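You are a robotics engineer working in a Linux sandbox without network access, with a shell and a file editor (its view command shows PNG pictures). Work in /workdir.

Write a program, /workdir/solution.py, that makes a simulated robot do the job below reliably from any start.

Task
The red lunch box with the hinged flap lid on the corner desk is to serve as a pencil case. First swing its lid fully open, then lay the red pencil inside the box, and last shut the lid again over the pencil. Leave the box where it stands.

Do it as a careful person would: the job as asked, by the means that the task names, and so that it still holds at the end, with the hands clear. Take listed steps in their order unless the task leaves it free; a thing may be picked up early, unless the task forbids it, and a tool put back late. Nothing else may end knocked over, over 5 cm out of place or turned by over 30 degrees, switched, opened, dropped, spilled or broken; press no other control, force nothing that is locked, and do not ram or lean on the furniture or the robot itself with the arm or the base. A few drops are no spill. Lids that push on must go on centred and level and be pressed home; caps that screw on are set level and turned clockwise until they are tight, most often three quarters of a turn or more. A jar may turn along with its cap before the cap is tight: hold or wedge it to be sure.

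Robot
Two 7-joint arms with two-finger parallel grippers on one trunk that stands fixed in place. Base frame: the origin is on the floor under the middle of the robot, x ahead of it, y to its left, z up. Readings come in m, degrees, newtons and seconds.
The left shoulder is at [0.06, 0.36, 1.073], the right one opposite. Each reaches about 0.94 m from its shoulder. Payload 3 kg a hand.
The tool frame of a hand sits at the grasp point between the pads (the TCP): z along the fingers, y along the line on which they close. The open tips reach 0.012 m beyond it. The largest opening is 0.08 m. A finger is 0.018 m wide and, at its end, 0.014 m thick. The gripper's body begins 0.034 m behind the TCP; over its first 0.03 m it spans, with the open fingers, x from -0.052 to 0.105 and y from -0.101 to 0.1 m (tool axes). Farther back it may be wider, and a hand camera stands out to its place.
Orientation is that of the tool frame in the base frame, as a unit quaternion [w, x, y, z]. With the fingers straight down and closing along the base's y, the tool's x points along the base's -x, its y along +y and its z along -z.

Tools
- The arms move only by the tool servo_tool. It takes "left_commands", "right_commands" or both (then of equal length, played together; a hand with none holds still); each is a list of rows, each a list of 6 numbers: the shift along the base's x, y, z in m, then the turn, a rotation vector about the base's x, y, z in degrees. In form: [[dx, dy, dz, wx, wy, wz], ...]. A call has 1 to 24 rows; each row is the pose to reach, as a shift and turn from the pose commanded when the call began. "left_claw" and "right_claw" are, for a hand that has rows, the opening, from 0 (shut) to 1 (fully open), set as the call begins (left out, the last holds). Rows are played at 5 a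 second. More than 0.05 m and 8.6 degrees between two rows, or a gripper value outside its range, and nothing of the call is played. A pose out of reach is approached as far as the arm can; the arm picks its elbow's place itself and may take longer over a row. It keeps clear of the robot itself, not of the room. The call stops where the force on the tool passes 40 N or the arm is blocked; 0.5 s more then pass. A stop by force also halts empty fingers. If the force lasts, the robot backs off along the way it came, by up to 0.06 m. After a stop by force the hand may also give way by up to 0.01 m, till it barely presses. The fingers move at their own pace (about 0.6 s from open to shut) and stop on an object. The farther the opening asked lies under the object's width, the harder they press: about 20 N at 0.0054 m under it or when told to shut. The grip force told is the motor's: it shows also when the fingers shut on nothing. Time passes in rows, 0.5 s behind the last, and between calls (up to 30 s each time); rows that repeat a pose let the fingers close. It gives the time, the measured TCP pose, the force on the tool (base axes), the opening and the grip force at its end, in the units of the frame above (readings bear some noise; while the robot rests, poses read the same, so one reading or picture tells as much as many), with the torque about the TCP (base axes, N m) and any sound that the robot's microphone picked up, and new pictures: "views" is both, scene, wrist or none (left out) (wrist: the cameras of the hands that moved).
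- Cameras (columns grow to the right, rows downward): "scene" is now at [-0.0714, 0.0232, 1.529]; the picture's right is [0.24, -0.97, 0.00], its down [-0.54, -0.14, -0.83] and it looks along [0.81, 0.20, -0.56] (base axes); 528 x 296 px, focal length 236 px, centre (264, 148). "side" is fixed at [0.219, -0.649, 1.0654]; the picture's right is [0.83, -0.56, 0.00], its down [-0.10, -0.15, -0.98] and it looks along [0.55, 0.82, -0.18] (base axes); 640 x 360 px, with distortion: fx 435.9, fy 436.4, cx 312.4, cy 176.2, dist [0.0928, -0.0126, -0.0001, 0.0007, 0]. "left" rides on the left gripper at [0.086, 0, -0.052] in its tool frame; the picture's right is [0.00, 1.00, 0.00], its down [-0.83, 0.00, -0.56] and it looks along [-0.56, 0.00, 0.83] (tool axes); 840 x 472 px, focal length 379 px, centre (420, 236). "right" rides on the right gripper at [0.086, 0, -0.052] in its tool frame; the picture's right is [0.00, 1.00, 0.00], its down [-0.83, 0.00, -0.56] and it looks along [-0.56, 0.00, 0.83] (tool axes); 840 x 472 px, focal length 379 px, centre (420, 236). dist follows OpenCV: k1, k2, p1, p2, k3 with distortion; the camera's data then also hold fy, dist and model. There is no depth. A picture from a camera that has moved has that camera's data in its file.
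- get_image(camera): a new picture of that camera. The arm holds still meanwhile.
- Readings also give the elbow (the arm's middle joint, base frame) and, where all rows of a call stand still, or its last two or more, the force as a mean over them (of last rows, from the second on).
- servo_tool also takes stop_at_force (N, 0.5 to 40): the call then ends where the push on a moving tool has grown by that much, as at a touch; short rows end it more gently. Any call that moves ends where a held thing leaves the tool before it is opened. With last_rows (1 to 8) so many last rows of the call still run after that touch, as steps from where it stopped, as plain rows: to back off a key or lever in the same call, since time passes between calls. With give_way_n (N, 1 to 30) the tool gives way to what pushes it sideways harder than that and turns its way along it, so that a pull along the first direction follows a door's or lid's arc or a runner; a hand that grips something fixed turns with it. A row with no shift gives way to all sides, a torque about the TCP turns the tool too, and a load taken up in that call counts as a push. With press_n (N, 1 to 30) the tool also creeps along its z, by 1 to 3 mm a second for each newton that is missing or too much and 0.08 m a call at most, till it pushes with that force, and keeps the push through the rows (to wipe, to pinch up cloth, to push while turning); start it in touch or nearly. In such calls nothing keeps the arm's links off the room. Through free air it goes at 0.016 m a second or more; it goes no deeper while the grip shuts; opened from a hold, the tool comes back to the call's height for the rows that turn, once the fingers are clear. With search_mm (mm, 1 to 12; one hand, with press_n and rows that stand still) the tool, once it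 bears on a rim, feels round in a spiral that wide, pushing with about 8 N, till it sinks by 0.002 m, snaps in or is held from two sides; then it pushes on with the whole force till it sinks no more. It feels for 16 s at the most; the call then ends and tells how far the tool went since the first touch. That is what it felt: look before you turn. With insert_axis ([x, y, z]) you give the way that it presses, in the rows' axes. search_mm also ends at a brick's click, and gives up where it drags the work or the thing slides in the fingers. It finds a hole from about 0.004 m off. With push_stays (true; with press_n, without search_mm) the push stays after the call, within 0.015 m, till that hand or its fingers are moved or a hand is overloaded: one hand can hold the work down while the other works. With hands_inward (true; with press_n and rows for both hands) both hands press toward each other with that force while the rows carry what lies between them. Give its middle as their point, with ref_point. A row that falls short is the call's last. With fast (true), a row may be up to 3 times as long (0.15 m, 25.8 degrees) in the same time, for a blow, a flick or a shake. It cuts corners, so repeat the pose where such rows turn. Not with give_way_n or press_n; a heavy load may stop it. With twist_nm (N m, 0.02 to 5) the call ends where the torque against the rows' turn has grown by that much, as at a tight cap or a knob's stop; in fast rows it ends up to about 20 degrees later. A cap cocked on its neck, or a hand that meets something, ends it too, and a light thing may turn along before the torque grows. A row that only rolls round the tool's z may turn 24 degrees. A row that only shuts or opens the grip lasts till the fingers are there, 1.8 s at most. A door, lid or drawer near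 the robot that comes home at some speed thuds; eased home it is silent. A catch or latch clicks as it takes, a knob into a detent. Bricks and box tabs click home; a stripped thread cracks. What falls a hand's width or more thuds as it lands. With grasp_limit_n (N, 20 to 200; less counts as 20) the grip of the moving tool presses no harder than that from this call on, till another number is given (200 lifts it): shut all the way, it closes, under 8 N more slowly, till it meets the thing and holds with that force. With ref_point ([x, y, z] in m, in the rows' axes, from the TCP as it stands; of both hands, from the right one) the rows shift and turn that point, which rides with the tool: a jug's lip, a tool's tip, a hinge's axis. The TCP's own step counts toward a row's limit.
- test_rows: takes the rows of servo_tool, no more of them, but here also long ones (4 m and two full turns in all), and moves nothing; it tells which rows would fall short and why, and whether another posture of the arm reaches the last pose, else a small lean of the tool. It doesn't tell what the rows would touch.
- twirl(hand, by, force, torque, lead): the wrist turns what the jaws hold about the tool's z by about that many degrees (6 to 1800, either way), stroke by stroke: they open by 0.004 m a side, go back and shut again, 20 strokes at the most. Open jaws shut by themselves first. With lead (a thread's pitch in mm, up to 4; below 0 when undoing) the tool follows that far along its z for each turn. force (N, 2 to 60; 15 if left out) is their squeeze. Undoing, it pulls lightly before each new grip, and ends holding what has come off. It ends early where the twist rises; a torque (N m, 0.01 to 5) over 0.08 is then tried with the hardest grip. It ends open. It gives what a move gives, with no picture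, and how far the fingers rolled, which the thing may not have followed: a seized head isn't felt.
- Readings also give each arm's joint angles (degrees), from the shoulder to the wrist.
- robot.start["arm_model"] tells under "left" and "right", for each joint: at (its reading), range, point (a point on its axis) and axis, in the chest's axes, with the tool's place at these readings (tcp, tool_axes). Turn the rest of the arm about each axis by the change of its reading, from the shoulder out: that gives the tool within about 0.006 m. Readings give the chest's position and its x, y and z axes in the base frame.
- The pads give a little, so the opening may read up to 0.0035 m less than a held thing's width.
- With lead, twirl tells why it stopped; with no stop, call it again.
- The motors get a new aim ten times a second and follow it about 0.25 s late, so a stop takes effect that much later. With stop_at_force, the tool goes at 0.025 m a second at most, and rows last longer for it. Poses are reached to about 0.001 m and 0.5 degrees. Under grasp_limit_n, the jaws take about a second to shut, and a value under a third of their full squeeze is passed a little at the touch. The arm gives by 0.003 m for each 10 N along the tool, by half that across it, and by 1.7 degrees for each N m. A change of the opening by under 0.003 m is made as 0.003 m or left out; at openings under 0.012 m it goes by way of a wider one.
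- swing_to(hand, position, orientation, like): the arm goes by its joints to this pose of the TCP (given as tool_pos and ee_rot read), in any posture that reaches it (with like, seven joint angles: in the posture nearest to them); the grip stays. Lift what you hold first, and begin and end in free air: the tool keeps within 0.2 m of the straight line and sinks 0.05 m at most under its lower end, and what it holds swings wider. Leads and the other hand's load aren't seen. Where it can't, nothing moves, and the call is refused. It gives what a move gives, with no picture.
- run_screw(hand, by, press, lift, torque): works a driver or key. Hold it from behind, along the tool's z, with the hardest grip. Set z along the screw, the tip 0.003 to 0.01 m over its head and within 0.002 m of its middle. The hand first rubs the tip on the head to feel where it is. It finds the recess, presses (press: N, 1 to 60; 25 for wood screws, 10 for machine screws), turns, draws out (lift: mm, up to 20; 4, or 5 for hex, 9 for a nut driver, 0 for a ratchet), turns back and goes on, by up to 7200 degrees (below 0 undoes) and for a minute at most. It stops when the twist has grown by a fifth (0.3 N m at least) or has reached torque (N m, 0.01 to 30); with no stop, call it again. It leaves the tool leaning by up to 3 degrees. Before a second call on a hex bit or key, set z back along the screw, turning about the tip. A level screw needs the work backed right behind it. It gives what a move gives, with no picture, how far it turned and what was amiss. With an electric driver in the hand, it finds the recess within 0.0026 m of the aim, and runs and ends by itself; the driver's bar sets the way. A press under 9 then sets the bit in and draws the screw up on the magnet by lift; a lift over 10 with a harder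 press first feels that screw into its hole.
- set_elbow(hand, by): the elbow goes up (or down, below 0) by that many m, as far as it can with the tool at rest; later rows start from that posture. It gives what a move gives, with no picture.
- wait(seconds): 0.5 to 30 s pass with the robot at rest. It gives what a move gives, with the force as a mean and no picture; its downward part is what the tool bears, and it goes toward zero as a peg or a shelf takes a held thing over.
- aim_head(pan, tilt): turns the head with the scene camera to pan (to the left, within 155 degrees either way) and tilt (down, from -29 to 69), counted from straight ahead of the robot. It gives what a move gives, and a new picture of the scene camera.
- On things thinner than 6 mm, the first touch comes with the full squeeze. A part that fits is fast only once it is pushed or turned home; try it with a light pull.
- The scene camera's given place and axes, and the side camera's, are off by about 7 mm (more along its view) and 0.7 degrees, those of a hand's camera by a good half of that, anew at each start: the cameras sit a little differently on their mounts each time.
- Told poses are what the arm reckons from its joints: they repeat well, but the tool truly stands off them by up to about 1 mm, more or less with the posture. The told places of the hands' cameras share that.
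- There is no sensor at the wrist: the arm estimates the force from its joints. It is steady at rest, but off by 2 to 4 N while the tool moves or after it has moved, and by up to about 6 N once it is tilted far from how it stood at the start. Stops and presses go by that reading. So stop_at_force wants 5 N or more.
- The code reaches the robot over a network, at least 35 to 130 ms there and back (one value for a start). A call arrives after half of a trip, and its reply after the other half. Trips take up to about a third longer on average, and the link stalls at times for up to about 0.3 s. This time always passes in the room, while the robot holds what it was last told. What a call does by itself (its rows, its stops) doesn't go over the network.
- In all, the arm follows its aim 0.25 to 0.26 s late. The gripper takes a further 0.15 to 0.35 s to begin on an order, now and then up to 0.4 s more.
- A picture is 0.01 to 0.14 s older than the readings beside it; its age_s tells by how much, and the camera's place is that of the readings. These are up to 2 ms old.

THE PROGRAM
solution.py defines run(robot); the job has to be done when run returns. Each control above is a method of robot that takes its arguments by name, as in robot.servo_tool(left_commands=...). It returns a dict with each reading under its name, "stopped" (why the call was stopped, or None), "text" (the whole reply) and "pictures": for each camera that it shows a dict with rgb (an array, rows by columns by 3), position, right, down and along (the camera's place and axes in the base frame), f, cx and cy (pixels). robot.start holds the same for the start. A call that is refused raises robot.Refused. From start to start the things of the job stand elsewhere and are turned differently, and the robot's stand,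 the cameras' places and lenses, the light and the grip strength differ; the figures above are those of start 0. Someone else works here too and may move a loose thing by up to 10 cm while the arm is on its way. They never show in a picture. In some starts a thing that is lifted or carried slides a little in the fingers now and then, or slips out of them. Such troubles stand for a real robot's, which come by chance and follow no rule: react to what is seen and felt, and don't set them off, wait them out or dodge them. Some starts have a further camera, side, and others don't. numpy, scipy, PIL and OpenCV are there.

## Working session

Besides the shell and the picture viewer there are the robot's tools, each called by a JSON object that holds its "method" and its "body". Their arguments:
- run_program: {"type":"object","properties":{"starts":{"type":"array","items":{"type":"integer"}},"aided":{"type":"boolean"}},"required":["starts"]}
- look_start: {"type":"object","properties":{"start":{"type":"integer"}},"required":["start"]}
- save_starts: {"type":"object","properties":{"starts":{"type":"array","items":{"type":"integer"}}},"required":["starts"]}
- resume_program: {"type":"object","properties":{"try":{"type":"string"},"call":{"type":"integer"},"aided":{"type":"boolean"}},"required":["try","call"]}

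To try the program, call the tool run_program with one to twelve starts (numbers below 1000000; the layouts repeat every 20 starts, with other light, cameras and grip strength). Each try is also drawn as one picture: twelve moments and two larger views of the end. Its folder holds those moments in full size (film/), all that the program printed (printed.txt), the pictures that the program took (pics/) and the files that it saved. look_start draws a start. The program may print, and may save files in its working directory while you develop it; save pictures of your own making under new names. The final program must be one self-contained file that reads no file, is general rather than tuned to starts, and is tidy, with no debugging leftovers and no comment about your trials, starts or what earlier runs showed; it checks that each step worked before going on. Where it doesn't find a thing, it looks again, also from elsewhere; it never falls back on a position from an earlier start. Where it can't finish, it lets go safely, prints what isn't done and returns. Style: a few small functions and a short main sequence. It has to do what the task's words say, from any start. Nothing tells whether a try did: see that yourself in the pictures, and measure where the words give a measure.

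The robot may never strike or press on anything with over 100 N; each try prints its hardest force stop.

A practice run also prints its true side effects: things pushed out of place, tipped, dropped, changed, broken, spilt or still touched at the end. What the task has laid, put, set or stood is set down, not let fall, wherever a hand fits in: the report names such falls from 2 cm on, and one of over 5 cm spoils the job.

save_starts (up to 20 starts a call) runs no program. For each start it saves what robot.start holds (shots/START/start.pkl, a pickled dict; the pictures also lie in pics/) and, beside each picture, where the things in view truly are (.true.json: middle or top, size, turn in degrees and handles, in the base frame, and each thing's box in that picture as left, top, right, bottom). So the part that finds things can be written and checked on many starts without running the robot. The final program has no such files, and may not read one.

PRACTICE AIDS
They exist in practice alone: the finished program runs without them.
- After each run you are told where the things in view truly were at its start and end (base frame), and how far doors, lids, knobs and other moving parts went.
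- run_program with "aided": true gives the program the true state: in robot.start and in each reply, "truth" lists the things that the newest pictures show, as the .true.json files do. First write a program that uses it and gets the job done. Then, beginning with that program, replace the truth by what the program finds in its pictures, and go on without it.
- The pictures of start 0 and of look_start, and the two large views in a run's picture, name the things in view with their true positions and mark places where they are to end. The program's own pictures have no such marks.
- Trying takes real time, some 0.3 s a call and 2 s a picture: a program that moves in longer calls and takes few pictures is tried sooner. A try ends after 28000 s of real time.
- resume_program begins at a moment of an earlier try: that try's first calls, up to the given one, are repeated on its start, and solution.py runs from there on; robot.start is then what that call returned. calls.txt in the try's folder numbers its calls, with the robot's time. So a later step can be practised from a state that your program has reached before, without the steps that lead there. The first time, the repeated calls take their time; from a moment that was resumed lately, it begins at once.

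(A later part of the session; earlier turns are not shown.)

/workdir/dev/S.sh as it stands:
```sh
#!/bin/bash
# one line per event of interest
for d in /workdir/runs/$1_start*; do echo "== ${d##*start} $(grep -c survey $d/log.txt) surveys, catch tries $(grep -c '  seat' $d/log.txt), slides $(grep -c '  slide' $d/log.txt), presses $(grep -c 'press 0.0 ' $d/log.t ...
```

```bash
cd /workdir; P='FAILED' dev/S.sh 085; for d in runs/085_*; do echo ${d##*start}; grep -A4 "  seat" $d/log.txt | grep "seat\|^ *-*[0-9]*,-*[0-9]*/" | sed 's/((.*//; s/  */ /g; s/seat .*\] //' | cut -c1-230 | paste - -; done
```

```text
== 101 10 surveys, catch tries 3, slides 1, presses 1

== 117 7 surveys, catch tries 1, slides 0, presses 1

== 22 8 surveys, catch tries 1, slides 1, presses 1

== 31 9 surveys, catch tries 2, slides 1, presses 1

== 40 11 surveys, catch tries 3, slides 2, presses 1

== 43 9 surveys, catch tries 1, slides 2, presses 1

== 50 10 surveys, catch tries 3, slides 1, presses 1

== 77 8 surveys, catch tries 2, slides 0, presses 1

101
 0.0594 	 2,1/0/1/-0.0 11,1/3/1/0.0 7,2/0/1/0.0 12,3/5/2/0.0 20,5/3/2/0.0 30,8/9/2/0.0 25,13/11/1/0.0 29,17/15/2/0.0 27,19/17/3/0.0 27,21/18/5/0.0 28,22/19/8/0.1 29,22/20/10/0.1 29,20/19/11/0.1 0.0617 
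 0.0587 	 1,-0/1/-0/-0.0 8,0/1/1/0.0 9,2/2/1/0.0 18,2/4/2/0.0 18,5/4/2/0.0 29,11/8/2/0.0 26,13/10/1/0.0 27,17/15/2/0.0 28,20/19/3/0.1 26,20/19/6/0.1 28,20/19/8/0.1 26,20/18/11/0.0 29,19/18/12/0.0 0.062 
 0.0594 	 -0,2/2/1/-0.0 11,4/3/1/-0.0 16,6/2/0/0.0 24,10/4/0/0.1 20,14/5/0/0.1 26,16/13/4/0.1 28,18/12/4/0.1 28,19/12/4/0.1 29,21/14/4/0.1 25,17/1/12/4.2 0.0617 
117
 0.0568 	 4,0/1/1/-0.0 8,2/2/1/-0.0 11,7/4/0/0.0 22,12/10/0/0.1 22,13/13/1/0.1 24,14/15/1/0.1 27,17/18/2/0.1 27,15/18/5/1.2 31,17/15/8/2.4 26,17/13/8/2.6 31,21/14/9/2.7 30,21/14/9/2.7 30,20/15/10/2.8 0.061 
22
 0.0578 	 1,1/-0/-0/0.0 9,1/1/1/0.0 13,7/3/1/0.0 19,12/7/1/0.1 22,14/12/1/0.1 23,17/13/1/0.1 27,21/15/2/0.2 27,20/16/5/0.2 23,11/0/13/5.8 0.06 
31
 0.0589 	 -1,0/-0/-0/-0.0 7,2/1/1/0.0 10,4/1/1/0.0 15,3/1/2/0.0 19,5/4/2/0.0 27,10/7/2/0.0 27,14/11/1/0.0 28,20/15/3/0.1 0.0495 
 0.0593 	 4,0/-0/1/-0.0 9,1/-0/1/0.0 13,4/-1/0/0.0 20,13/6/0/0.1 22,15/8/1/0.1 24,13/0/9/4.1 0.0597 
40
 0.0592 	 1,-2/1/0/-0.0 9,2/0/1/0.0 14,7/6/1/0.0 21,11/10/1/0.1 22,14/12/1/0.1 25,15/14/3/0.1 27,17/15/3/0.1 24,17/16/4/0.1 29,18/14/6/0.1 15,5/8/10/0.0 28,9/7/10/-0.0 30,14/9/10/-0.0 29,18/10/10/-0.0 0.0617 
 0.0592 	 2,2/-0/0/-0.0 10,4/-0/1/0.0 12,8/3/1/0.0 20,10/4/1/0.1 23,14/8/1/0.1 24,15/12/1/0.1 26,19/16/2/0.1 28,21/18/4/0.1 27,21/20/5/0.1 29,22/21/6/0.1 27,22/22/8/0.1 29,22/23/10/0.1 26,20/19/13/0.1 0.0621 
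 0.0587 	 4,0/0/0/-0.0 9,1/1/1/0.0 13,6/2/-0/0.0 21,12/8/0/0.1 21,15/11/1/0.1 23,16/16/2/0.1 28,17/15/4/0.1 28,17/15/4/0.1 29,18/16/6/0.1 29,20/16/7/0.2 31,20/18/9/0.7 29,20/19/9/0.9 29,18/14/12/3.0 0.0621 
43
 0.0598 	 -2,-1/0/-0/-0.0 8,1/3/0/0.0 11,7/7/0/0.1 17,12/10/1/0.1 21,14/12/2/0.1 25,15/14/3/0.1 26,18/11/5/0.1 26,18/11/5/0.1 28,21/12/5/0.1 27,19/11/7/1.1 28,19/12/9/1.3 0.0588 
50
 0.059 	 5,-1/-1/1/-0.0 12,1/2/0/0.0 13,6/4/-0/0.0 20,11/8/-0/0.1 20,14/10/1/0.1 0.057 
 0.059 	 1,-0/-0/1/-0.0 10,2/2/1/0.0 11,6/2/0/0.0 20,9/7/-0/0.1 23,16/12/-0/0.1 12,2/9/5/0.0 0.0583 
 0.0598 	 -2,1/0/1/-0.0 8,2/3/1/0.0 14,7/3/0/0.0 19,11/5/0/0.1 23,16/9/1/0.1 25,17/11/1/0.1 26,19/11/2/0.2 27,16/1/14/5.8 0.0605 
77
 0.0585 	 3,-1/1/-0/-0.0 9,2/2/-0/0.0 13,7/4/-1/0.1 19,11/8/0/0.1 22,15/11/1/0.1 23,16/13/3/0.1 26,17/14/4/0.1 24,18/14/4/0.1 27,19/15/5/0.1 29,20/16/6/0.1 28,20/16/8/0.5 27,20/17/9/0.7 29,21/20/11/0.8 0.0622 
 0.0599 	 2,-3/1/0/-0.0 8,-0/2/0/0.0 13,4/5/-0/0.1 23,11/12/-0/0.1 21,14/14/0/0.1 25,16/15/4/0.1 25,16/16/3/0.1 27,18/16/5/0.1 28,18/16/5/0.1 28,18/17/6/0.2 27,18/2/18/6.3 0.0618 
```

```bash
cd /workdir; cat dev/release.sh; bash dev/release.sh; wc -l solution.py; awk 'length>120' solution.py | head; ls runs | tail -3
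```

```text
#!/bin/bash
cd /workdir; cat src/[a-y]_*.py | grep -v '#DEV$' > solution.py; python3 -m py_compile solution.py; python3 -m pyflakes solution.py 2>/dev/null; grep -n 'log(\|truth\|state(' solution.py; wc -l solution.py
964 solution.py
964 solution.py
    """Where the box stands and how far its lid is open: front points from the hinge to the lip, side along the hinge."""
# A route has the lid's angle at each pose, what speaks against it, how close the hand may come to the box, and the jaws' openings.
        """Room left in each posture, in m. With snug, the fingers may touch and the hand may come that much closer to the box."""
        """The route, and the postures along it, that leave the most room; other: the other arm's balls; prefer: an elbow held out."""
        seeds = [self.zero + [swivel, 0, -swivel, 0, 0, 0, roll] for swivel in (-80, -40, 0, 40, 80) for roll in (-170, -60, 50)]
        order = np.arange(len(angles))[::-1 if angles[0] > angles[-1] else 1]    # postures are easier to find at a low lid
    p = box.hinge + .1402 * box.front + .031 * np.sin(np.radians(roll)) * UP - .0033 * end - R @ [-.009 * flip, 0, -.005]
    The tips reach at least depth under the lip and overlap over the top; the lower one stands at most inside in the hollow.
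    depths = np.interp(swing, (3, 26), (.0105, .016)) if shutting else np.interp(swing, (26, 48, 71), (.0105, .018, .022))
    forks = product((-12, 0, 12), (-35, -18, 0, 18, 35), (-30 if shutting else -48, -22 if shutting else -32, -12, 5), (1, -1))
085_start43
085_start50
085_start77
```

```bash
cd /workdir; cat solution.py | sed -n 1,480p
```

```text
"""Open the red lunch box, lay the red pencil in it and shut it again."""
from collections import namedtuple
from itertools import product

import cv2
import numpy as np
from scipy.optimize import least_squares
from scipy.spatial import ConvexHull
from scipy.spatial.transform import Rotation

UP = np.array([0., 0., 1.])
DESK = .73
HINGE_Z, HINGE_BACK = .775, .071      # height of the hinge; how far it lies behind the box's middle
HALF_LONG, HALF_WIDE, CORNER = .105, .069, .0235
LID_THICK, LID_AJAR, LID_OPEN = .03, 2.6, 105


class Failed(Exception):
    """A step that could not be done."""


# ---------------------------------------------------------------- geometry

def unit(v):
    return np.asarray(v, float) / np.linalg.norm(v)


def turn(axis, degrees):
    return Rotation.from_rotvec(unit(axis) * degrees, degrees=True).as_matrix()


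def frame(z, x):
    """Tool axes with the fingers along z and the camera on the side of x."""
    z = unit(z)
    x = unit(x - z * np.dot(x, z))
    return np.column_stack([x, np.cross(z, x), z])


def lean(toward, degrees):
    """Turn that tips the top of an upright thing toward a level direction."""
    return turn(np.cross(UP, toward), degrees)


def block_distance(points, half, corner=0.):
    """Distance of points from a block about the origin whose upright edges are rounded."""
    d = abs(points) - half + [corner, corner, 0]
    side = np.linalg.norm(np.maximum(d[..., :2], 0), axis=-1) + np.minimum(d[..., :2].max(-1), 0) - corner
    return np.hypot(np.maximum(side, 0), np.maximum(d[..., 2], 0)) + np.minimum(np.maximum(side, d[..., 2]), 0)


def rod_distance(points, a, b):
    along = np.clip((points - a) @ (b - a) / np.dot(b - a, b - a), 0, 1)
    return np.linalg.norm(points - a - along[..., None] * (b - a), axis=-1)


class Box:
    """Where the box stands and how far its lid is open: front points from the hinge to the lip, side along the hinge."""

    def __init__(self, x, y, heading, angle=0.):
        self.pose, self.angle = np.array([x, y, heading]), angle
        self.front = turn(UP, heading)[:, 0]
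        self.side = np.cross(UP, self.front)
        self.middle = np.array([x, y, DESK])
        self.hinge = np.array([x, y, HINGE_Z]) - HINGE_BACK * self.front

    def offset(self, other):
        """How far the other box stands from this one, and by how many degrees it is turned."""
        return np.linalg.norm(other.middle - self.middle), (other.pose[2] - self.pose[2] + 180) % 360 - 180

    def lid_axes(self, angle):
        """Columns: from the hinge to the lip, along the hinge, out of the lid's top."""
        return lean(-self.front, angle) @ np.column_stack([self.front, self.side, UP])

    def distance(self, points, angle):
        base = (points - self.middle - .022 * UP) @ self.lid_axes(0)
        lid = (points - self.hinge) @ self.lid_axes(angle) - [HINGE_BACK, 0, LID_THICK / 2]
        return np.minimum(block_distance(base, np.array([HALF_WIDE, HALF_LONG, .022]), CORNER),
                          block_distance(lid, np.array([HALF_WIDE, HALF_LONG, LID_THICK / 2]), CORNER))


def room_distance(points, corner):
    """Distance from the desk top and the furniture around it, which is placed from the desk's near left corner."""
    p = points - corner
    monitor = block_distance(p - [.49, -.12, .53], np.array([.355, .12, .22]))
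    mug = rod_distance(p, np.array([.35, -.36, 0]), np.array([.35, -.36, .06])) - .075
    fleece = rod_distance(p, np.array([.06, -.77, -.03]), np.array([.5, -1.17, .2])) - .04
    chair = rod_distance(p, np.array([.28, -1.04, .15]), np.array([.56, -1.2, .22])) - .09
    return np.minimum.reduce([p[..., 2], monitor, mug, fleece, chair])


# ---------------------------------------------------------------- arms

# Balls (x, y, z, radius in the tool frame) that fill the palm, the camera and the wrist.
HAND = np.array([[0, y, z, r] for y in (-.08, -.04, 0, .04, .08) for z, r in ((-.056, .02), (-.08, .025))]
                + [[-.036, 0, -.064, .02], [.096, 0, -.066, .02], [.055, 0, -.085, .012],
                   [0, -.065, -.125, .028], [0, .065, -.125, .028]]
                + [[0, 0, z, .048] for z in (-.14, -.19, -.245)])
FINGERS = np.array([[0, y, -.006, .02] for y in (-.045, 0, .045)])
RADII = np.r_[[.085] * 4, [.07] * 4, [.06] * 2, HAND[:, 3], FINGERS[:, 3]]
BERTH = RADII + .015 * (np.arange(len(RADII)) < 10)    # the links keep wider of the other arm than the hand does
WRIST_REACH = .719
CAMERA = np.array([.086, 0, -.052])

Pose = namedtuple('Pose', 'p R')
# A route has the lid's angle at each pose, what speaks against it, how close the hand may come to the box, and the jaws' openings.
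Route = namedtuple('Route', 'poses angles cost snug widths', defaults=[0, .008, None])
Pencil = namedtuple('Pencil', 'middle way')
Plan = namedtuple('Plan', 'room score arm route postures')


def shifted(pose, shift):
    return Pose(pose.p + shift, pose.R)


def twist(a, b):
    return Rotation.from_matrix(b.R @ a.R.T).as_rotvec(degrees=True)


def between(a, b, share):
    return Pose(a.p + (b.p - a.p) * share, Rotation.from_rotvec(twist(a, b) * share, degrees=True).as_matrix() @ a.R)


class Arm:
    """One arm: its kinematics for many postures at once, its readings and its commanded pose."""

    def __init__(self, start, side):
        model, chest = start['arm_model'][side], np.array(start['chest position'])
        self.side = side
        self.zero, self.axes = np.array(model['at']), np.array(model['axis'])
        self.low, self.high = np.array(model['range']).T
        self.points = chest + model['point']
        self.tool = Pose(chest + model['tcp'], np.array(model['tool_axes']).T)
        self.read(start)
        self.aim = self.pose

    def read(self, reply):
        rotation = Rotation.from_quat(np.roll(reply[self.side + '_ee_rot'], -1))
        self.pose = Pose(np.array(reply[self.side + '_tool_pos']), rotation.as_matrix())
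        self.force = np.array(reply[self.side + '_contact_force'])
        self.width = reply[self.side + '_gripper_width']
        self.joints = np.array(reply[self.side + '_joint angles'])

    def forward(self, q):
        R, shift = np.tile(np.eye(3), (len(q), 1, 1)), np.zeros((len(q), 3))
        points, axes = [], []
        for point, axis, angles in zip(self.points, self.axes, (q - self.zero).T):
            points.append(R @ point + shift)
            axes.append(R @ axis)
            R = R @ Rotation.from_rotvec(np.outer(angles, axis), degrees=True).as_matrix()
            shift = points[-1] - R @ point
        return np.stack(points, 1), np.stack(axes, 1), Pose(R @ self.tool.p + shift, R @ self.tool.R)

    def inverse(self, q, goal, rounds):
        """Postures that reach the goals with the least motion from q, and how far they miss."""
        for _ in range(rounds):
            points, axes, tool = self.forward(q)
            askew = Rotation.from_matrix(goal.R @ tool.R.transpose(0, 2, 1)).as_rotvec()
            miss = np.hstack([goal.p - tool.p, .2 * askew])
            J = np.concatenate([np.cross(axes, tool.p[:, None] - points), .2 * axes], 2)
            step = np.degrees(J @ np.linalg.solve(J.transpose(0, 2, 1) @ J + 1e-4 * np.eye(6), miss[..., None]))
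            q = np.clip(q + step[..., 0] / np.maximum(1, abs(step).max(1) / 25), self.low, self.high)
        return q, np.linalg.norm(miss, axis=1)

    def balls(self, q):
        """Middles of the balls that fill the arm; their sizes are RADII."""
        points, axes, tool = self.forward(q)
        shoulder, elbow, wrist = points[:, 1], points[:, 3], points[:, 5]
        links = [shoulder + (elbow - shoulder) * s for s in (0, .33, .67, 1)]
        links += [elbow + (wrist - elbow) * s for s in (.25, .5, .75, 1)]
        links += [wrist + axes[:, 5] * s for s in (-.055, .055)]
        hand = tool.p[:, None] + np.vstack([HAND, FINGERS])[:, :3] @ tool.R.transpose(0, 2, 1)
        return np.concatenate([np.stack(links, 1), hand], 1)

    def leeway(self, q, box, angle, corner, other, snug=None):
        """Room left in each posture, in m. With snug, the fingers may touch and the hand may come that much closer to the box."""
        balls = self.balls(q)
        body = slice(-len(FINGERS) if snug else None)
        reach = WRIST_REACH - np.linalg.norm(balls[:, 7] - balls[:, 0], axis=1)
        joint = np.minimum(q - self.low, self.high - q).min(1)
        pillar = rod_distance(balls[:, 6:], self.points[0] - .4 * UP, self.points[0]) - RADII[6:] - .12
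        folded = np.linalg.norm(balls[:, 10:, None] - balls[:, None, 2:6], axis=3) - RADII[10:, None] - RADII[2:6]
        apart = np.linalg.norm(balls[:, body, None] - other, axis=3) - BERTH[body, None] - BERTH
        room = (room_distance(balls, corner) - RADII)[:, body]
        near = (box.distance(balls, angle) - RADII)[:, body]
        return np.minimum.reduce([2 * reach, joint / 500, pillar.min(1), folded.min((1, 2)) + .02, apart.min((1, 2)),
                                  room.min(1), near.min(1) + (snug or -.005)])

    def plan(self, routes, box, corner, other, prefer=0):
        """The route, and the postures along it, that leave the most room; other: the other arm's balls; prefer: an elbow held out."""
        seeds = [self.zero + [swivel, 0, -swivel, 0, 0, 0, roll] for swivel in (-80, -40, 0, 40, 80) for roll in (-170, -60, 50)]
        seeds = np.array([self.joints] + seeds)
        chosen = np.repeat(np.arange(len(routes)), len(seeds))
        angles, snug = routes[0].angles, routes[0].snug
        order = np.arange(len(angles))[::-1 if angles[0] > angles[-1] else 1]    # postures are easier to find at a low lid
        postures, room = np.tile(seeds, (len(routes), 1))[:, None], np.full(len(chosen), .03)
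        for i in order:
            goal = Pose(*(np.array(part)[chosen] for part in zip(*(route.poses[i] for route in routes))))
            q, miss = self.inverse(postures[:, -1], goal, 20 if i == order[0] else 4)
            room = np.minimum(room, self.leeway(q, box, angles[i], corner, other, snug if i else None) - 5 * miss)
            hopeful = room >= min(-.03, room.max())
            chosen, postures, room = chosen[hopeful], np.hstack([postures, q[:, None]])[hopeful], room[hopeful]
        postures = postures[:, 1 + order]
        for share in np.linspace(0, 1, 13)[2:-1]:
            way = self.joints + (postures[:, 0] - self.joints) * share
            room = np.minimum(room, self.leeway(way, box, angles[0], corner, other))
        score = np.minimum(room, 6 * room) - np.array([route.cost for route in routes])[chosen]
        elbow_out = self.forward(postures[:, -1])[0][:, 3, 1] * np.sign(self.points[0, 1])
        best = np.argmax(score + prefer * elbow_out - abs(postures[:, 0] - self.joints).sum(1) * 1e-5)
        return Plan(room[best], score[best], self, routes[chosen[best]], postures[best])


# ---------------------------------------------------------------- routes of the hands

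def hook_route(box, end, pitch, flip, roll=11):
    """Jaws round the lip, rolled toward the given end so that the pad on that side comes just under it."""
    R = lean(box.front, pitch) @ lean(end, roll) @ frame(-UP, flip * box.front)
    p = box.hinge + .1402 * box.front + .031 * np.sin(np.radians(roll)) * UP - .0033 * end - R @ [-.009 * flip, 0, -.005]
    poses = [Pose(p + .02 * box.front + .08 * UP, R), Pose(p + .015 * box.front, R), Pose(p, R)]
    return Route(poses, (0, 0, 0), abs(pitch - 3) * 6e-4, snug=.02)


def brace_route(box, end, outward, spin, rearward):
    """A corner of the shut fingers' tip comes against the end of the box, just under the rim of its base."""
    camera = end * np.sin(np.radians(spin)) - box.front * np.cos(np.radians(spin))
    R = lean(-box.front, rearward) @ lean(end, outward) @ frame(-UP, camera)
    corner = min((R @ [x, y, .012] for x in (-.009, .009) for y in (-.014, .014)), key=(end + .1 * UP).dot)
    p = box.hinge + .108 * box.front + .104 * end - .005 * UP - corner
    poses = [Pose(p + .07 * end + .06 * UP, R), Pose(p + .02 * end, R), Pose(p, R)]
    return Route(poses, (0, 0, 0), abs(rearward) * 2e-4)


def brace_routes(box, end):
    slants = [(34, spin, rearward) for spin in (10, 30, 50) for rearward in (-10, 0, 7)] + [(42, 52, 0), (40, 32, 9)]
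    return [brace_route(box, end, *slant) for slant in slants]


def fork_pose(box, angle, bearing, dip, aside, depth, overlap, inside, flip):
    """Jaws astride the lid's front edge, and the opening that leaves a little play.

    The hand is turned off the lid's middle line by bearing, off its plane by dip, and shifted along the edge by aside.
    The tips reach at least depth under the lip and overlap over the top; the lower one stands at most inside in the hollow.
    """
    radial, side, normal = box.lid_axes(angle).T
    bearing, (cos, sin) = np.radians(bearing), turn(UP, dip)[:2, 0]
    away = radial * np.cos(bearing) + side * np.sin(bearing)
    along, across, sideways = -cos * away - sin * normal, cos * normal - sin * away, np.cross(normal, away)
    lip, rim, top = (back / np.cos(bearing) * away + up * normal for back, up in ((0, .002), (-.0065, 0), (-.013, .03)))
    tips = max(lip @ along + depth, top @ along + overlap)
    lower = min(lip @ across, rim @ across, (inside + tips * sin) / cos) - .001
    upper = max(top @ across, (LID_THICK + tips * sin) / cos) + .007
    p = box.hinge + .1465 * radial + aside * side + (tips - .012) * along + (lower + upper) / 2 * across
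    return Pose(p - .009 * np.sign(bearing) * sideways, frame(along, flip * sideways)), upper - lower


def fork_route(box, swing, shutting, low, high, dip, flip):
    """Carries the lid between the open jaws; low and high are the bearings when it is ajar and when it is open.

    The box is light, so the fingers slide along the lid only where that does not drag it. A lid that sinks onto the
    lower finger has to land on the pad, for its rim would hook behind it.
    """
    bearings = np.interp(swing, (14, 82), (low, high))
    dips = np.interp(swing, (0, 26, 38, LID_OPEN), (38, 22, 21, dip))
    asides = np.interp(swing, (60, 94), (0, high * .0017))
    depths = np.interp(swing, (3, 26), (.0105, .016)) if shutting else np.interp(swing, (26, 48, 71), (.0105, .018, .022))
    overlaps = np.interp(swing, (75, 100), (.007 if shutting else .014, .014))
    stages = zip(swing, bearings, dips, asides, depths, overlaps)
    poses, widths = zip(*(fork_pose(box, *stage, .016 if shutting else .028, flip) for stage in stages))
    cost = abs(low) * 4e-4 + abs(high) * 3e-4 + max(-dip, 0) * 4e-4
    ends = [[-size * poses[i].R[:, 2] for size in (.025, .07)] for i in (0, -1)]
    if swing[0] == LID_AJAR and not shutting:
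        ends[0] = [.02 * box.front, .02 * box.front + .07 * UP]
    return lid_route(swing, poses, widths, ends, cost)


def pinch_route(box, swing, pitch, flip):
    """Carries the lid by the two ends of its lip, the hand turning with it."""
    outward = np.array([1., 0, 0])
    R = lean(outward, pitch) @ frame(-UP, flip * outward)
    corner = np.array([.141, 0, -.004 + .006 * np.sin(np.radians(pitch))])
    p = corner - R @ [-.009 * flip, 0, .012]
    poses = [Pose(box.hinge + axes @ p, axes @ R) for axes in map(box.lid_axes, swing)]
    ends = [.008 * box.front, .008 * box.front + .07 * UP], [.025 * UP, .07 * UP]
    return lid_route(swing, poses, [.05] * len(swing), ends, abs(pitch - 5) * 1e-4 - .015)


def lid_route(swing, poses, widths, ends, cost):
    """A swing of the lid; ends holds the shifts that take the hand clear of it at the low and at the high end."""
    before, after = ([shifted(poses[i], shift) for shift in ends[i]] for i in (0, -1))
    return Route([*before[::-1], *poses, *after], np.pad(swing, 2, 'edge'), cost, widths=widths)


def lid_routes(box, shutting):
    now = LID_AJAR if box.angle < 10 else LID_OPEN if box.angle > 100 else box.angle
    swing = np.linspace(*((LID_AJAR, now) if shutting else (now, LID_OPEN)), 10)
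    forks = product((-12, 0, 12), (-35, -18, 0, 18, 35), (-30 if shutting else -48, -22 if shutting else -32, -12, 5), (1, -1))
    routes = [fork_route(box, swing, shutting, *shape) for shape in forks]
    routes += [pinch_route(box, swing, *shape) for shape in product((0, 5, 15, 30, 45), (1, -1))]
    order = slice(None, None, -1 if shutting else 1)
    return [route._replace(poses=route.poses[order], angles=route.angles[order], widths=route.widths[order]) for route in routes]


def tip_down(point, R):
    """The pose in which the lowest edge of the fingers' tips lies at a point."""
    return Pose(point - R @ [.009 * np.clip(-20 * R[2, 0], -1, 1), 0, .012], R)


def press_routes(box):
    """The shut fingers come down on the lid behind its lip."""
    spot = box.hinge + .112 * box.front + LID_THICK * UP
    routes = []
    for yaw, slant in product((90, 180, 270), (12, 20, 30)):
        R = lean(-unit(spot * [1, 1, 0]), slant) @ frame(-UP, turn(UP, yaw) @ unit(spot * [1, 1, 0]))
        poses = [tip_down(spot + height * UP, R) for height in (.07, .014, -.003)]
        routes.append(Route(poses, (LID_AJAR, LID_AJAR, 0), slant * 4e-4))
    return routes


def pencil_pose(middle, way, tilt, roll=0):
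    """The grip on a pencil that points along way; the hand leans along it by tilt."""
    return tip_down(middle - .0025 * UP, turn(way, roll) @ lean(way, tilt) @ frame(-UP, way))


def carry_route(box, pencil, goal, tilt, askew, roll, cost):
    """Takes the pencil to a goal, over the open lid only where that is in the way. Jaws set askew turn it as they shut."""
    off_middle = 8e-4 * tilt * (not askew)
    first = pencil_pose(pencil.middle + off_middle * pencil.way, turn(UP, askew) @ pencil.way, tilt)
    last = pencil_pose(goal.middle + off_middle * goal.way, goal.way, tilt, roll)
    above = shifted(first, -.08 * first.R[:, 2])
    line = np.linspace(above.p, last.p, 9) * [1, 1, 0] + .88 * UP
    height = .82 if box.distance(line, LID_OPEN).min() > .095 else .96
    over = [Pose(np.r_[pose.p[:2], height], pose.R) for pose in (above, last)]
    poses = [above, first, between(first, above, .5), above, between(above, over[0], .5)]
    poses += [between(*over, share) for share in np.linspace(0, 1, 7)] + [between(over[1], last, .5), last]
    cost += (abs(tilt) + abs(roll)) * 2e-4 + abs(askew) * 2e-4 + np.linalg.norm(twist(first, last)) * 2e-5
    return Route(poses, [LID_OPEN] * len(poses), cost, widths=[.07 if askew else .045])


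def carry_routes(box, pencil, goals, rolls):
    """goals: the pencil's middle and direction there, and what speaks against that place."""
    grips = [(tilt, 0) for tilt in (-32, -16, 0, 16)] + list(product((-14, 0, 14), (-50, 50)))
    return [carry_route(box, Pencil(pencil.middle, flip * pencil.way), Pencil(middle, sign * way), *grip, roll, cost)
            for (middle, way, cost), flip, sign, grip, roll in product(goals, (1, -1), (1, -1), grips, rolls)]


def places_in_box(box):
    floor = box.middle + .009 * UP
    return [(floor + ahead * box.front + aside * box.side, turn(UP, skew) @ box.side, abs(skew) * 1e-4 + abs(aside) * .2)
            for ahead, aside, skew in ((.028, 0, 0), (.028, .012, 0), (.028, -.012, 0), (.012, 0, 30), (.012, 0, -30))]


def places_on_desk(box, corner):
    """Near the desk's front edge and clear of the lid, from where either hand can take the pencil on."""
    spots = np.array([[corner[0] + .09, box.middle[1] + apart, DESK + .0045] for apart in np.arange(.2, .36, .01)])
    spot = spots[np.argmax(box.distance(spots + .14 * UP, LID_OPEN) > .14)]
    return [(spot, np.array(way), .04) for way in ([1., 0, 0], [0, 1., 0])]


def view_routes(box, target, distance, yaws, pitch=0):
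    """Poses that show the target to a hand's camera: obliquely from the robot's side turned by a yaw, from above with pitch."""
    toward, routes = unit(target * [1, 1, 0]), []
    for yaw, slant in product(yaws, (0, 12, 24)):
        camera = turn(UP, yaw) @ -toward
        R = lean(-toward, slant) @ lean(-camera, pitch) @ frame(-UP, camera)
        p = target - R @ (CAMERA + distance * unit([-.66, 0, .75]))
        routes.append(Route([Pose(p, R)], [box.angle], slant * (3e-4 + pitch * 3e-5) + yaws.index(yaw) * .005))
    return routes


def slide_routes(box, goal):
    """The tips of the spread fingers rest on the lid, or on the floor of the open box, and take the box along."""
    back, height, width = (0, .0725, .08) if box.angle < 10 else (.02, .002, .03)
    spots = [place.middle - back * place.front + height * UP for place in (box, goal)]
    toward, routes = unit(box.middle * [1, 1, 0]), []
    for flip, yaw, slant in product((1, -1), (0, -30, 30), (15, 30)):
        R = turn(UP, yaw) @ lean(-toward, slant) @ frame(-UP, flip * toward)
        first, last = tip_down(spots[0], R), tip_down(spots[1], turn(UP, box.offset(goal)[1]) @ R)
        poses = [shifted(first, .09 * UP), shifted(first, .014 * UP), first, last, shifted(last, .014 * UP), shifted(last, .09 * UP)]
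        routes.append(Route(poses, [box.angle] * 6, slant * 4e-4 + abs(yaw) * 1e-4, widths=[width]))
    return routes


def stands(home, box, shoulder):
    """The box in its own place, then ever farther from it: drawn toward the shoulder, shifted to the left, turned if shut."""
    toward = unit((shoulder - home.middle)[:2])
    changes = (0, 0, 0), (0, .025, 0), (.035, 0, 0), (.02, 0, 20), (.02, 0, -20), (.045, 0, 29), (.045, 0, -29)
    return [Box(*(home.pose[:2] + drawn * toward + [0, left]), home.pose[2] + turned if box.angle < 10 else box.pose[2], box.angle)
            for drawn, left, turned in changes]


# ---------------------------------------------------------------- seeing

def camera_axes(view):
    return np.column_stack([view['right'], view['down'], view['along']])


def project(view, points):
    local = (points - view['position']) @ camera_axes(view)
    return local[..., :2] / np.maximum(local[..., 2:], 1e-3) * view['f'] + [view['cx'], view['cy']]


def sample(image, pixels):
    pixels = pixels.astype(np.float32)
    return cv2.remap(image, pixels[..., 0], pixels[..., 1], cv2.INTER_LINEAR)


def top_view(view, middle, half, height, cell):
    """The picture laid onto a level square, and the place of each of its cells."""
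    steps = np.arange(-half, half, cell)
    x, y = np.meshgrid(middle[0] + steps, middle[1] + steps, indexing='ij')
    places = np.dstack([x, y, np.full_like(x, height)])
    return sample(view['rgb'], project(view, places)), places


def tinted(rgb, low, high, saturation):
    """Mask of the pixels whose hue lies between low and high degrees, red being 0."""
    hue, strength, value = cv2.split(cv2.cvtColor(rgb.astype(np.float32) / 255, cv2.COLOR_RGB2HSV))
    hue = (hue + 180) % 360 - 180
    return ((low < hue) & (hue < high) & (strength > saturation) & (value > .15)).astype(np.uint8)


def redness(rgb):
    """How red each pixel is, about nothing for wood, paper and greys, and the mask of the red things."""
    r, g, b = cv2.split(cv2.GaussianBlur(rgb.astype(np.float32), (0, 0), .8))
    red = r - 2 * g + b
    return red, ((red > .17 * (r + 25)) & (red > .5 * morph(red, cv2.MORPH_DILATE, 7))).astype(np.uint8)


def morph(image, operation, size):
    return cv2.morphologyEx(image, operation, cv2.getStructuringElement(cv2.MORPH_ELLIPSE, (size, size)))


def patches(mask):
    count, labels = cv2.connectedComponents(mask)
    return [labels == i for i in range(1, count)]


def extent(points):
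    """Middle, direction, length and breadth of a level patch."""
    axes = np.linalg.svd(points - points.mean(0), full_matrices=False)[2]
    low, high = np.percentile(points @ axes.T, (.5, 99.5), axis=0)
    return (low + high) / 2 @ axes, axes[0], *(high - low)[:2]


def spot_box(view):
    """Roughly where the box stands, from the head's picture; which long side has the lip is left open."""
    rgb, places = top_view(view, (.7, 0), .6, HINGE_Z, .004)
    patch = max(patches(morph(redness(rgb)[1], cv2.MORPH_OPEN, 9)), key=np.sum, default=None)
    if patch is not None:
        middle, way, length, breadth = extent(places[patch])
        if .18 < length < .33 and .11 < breadth < .26:
            return Box(*middle[:2], np.degrees(np.arctan2(way[1], way[0])) + 90)


def spot_desk_corner(view, inside, half):
    """The near left corner of the wooden top around a point."""
    rgb, places = top_view(view, inside, half, DESK, .004)
    around = np.linalg.norm(places - inside, axis=2) < half / 3
    strength = cv2.cvtColor(rgb, cv2.COLOR_RGB2HSV)[..., 1][around & (tinted(rgb, 18, 48, .3) > 0)] / 255
    if len(strength) > 100:
        wood = morph(tinted(rgb, 18, 48, .75 * np.median(strength)), cv2.MORPH_OPEN, 7)
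        top = max(patches(wood), key=lambda patch: (patch & around).sum(), default=around)
        points = places[top & (places[..., 0] < inside[0] + .03)]
        left = np.percentile(points[:, 1], 99.5)
        return np.array([points[points[:, 1] > left - .015, 0].min(), left, DESK])


def shell(*rings):
    """Corner points of a part of the box; each ring gives a height over the hinge and the half width there."""
    arc = np.array([turn(UP, angle)[:2, 0] for angle in np.linspace(0, 90, 5)]) * CORNER - CORNER
    return np.array([[HINGE_BACK + sx * (half + x), sy * (half + .0357 + y), z]
                     for (z, half), (x, y), sx, sy in product(rings, arc, (1, -1), (1, -1))])


def block(*ranges):
    return np.array(list(product(*ranges)))


# The convex parts of the box, in the axes of Box.lid_axes: base, flap and knuckles; lid and lip.
BASE_PARTS = [shell((-.045, .06), (-.038, .063), (-.0015, .0678)), block((.13, .1412), (-.0235, .0235), (-.0225, -.002)),
              *(block((-.0021, .003), (side * .035, side * .083), (-.001, .001)) for side in (1, -1))]
```

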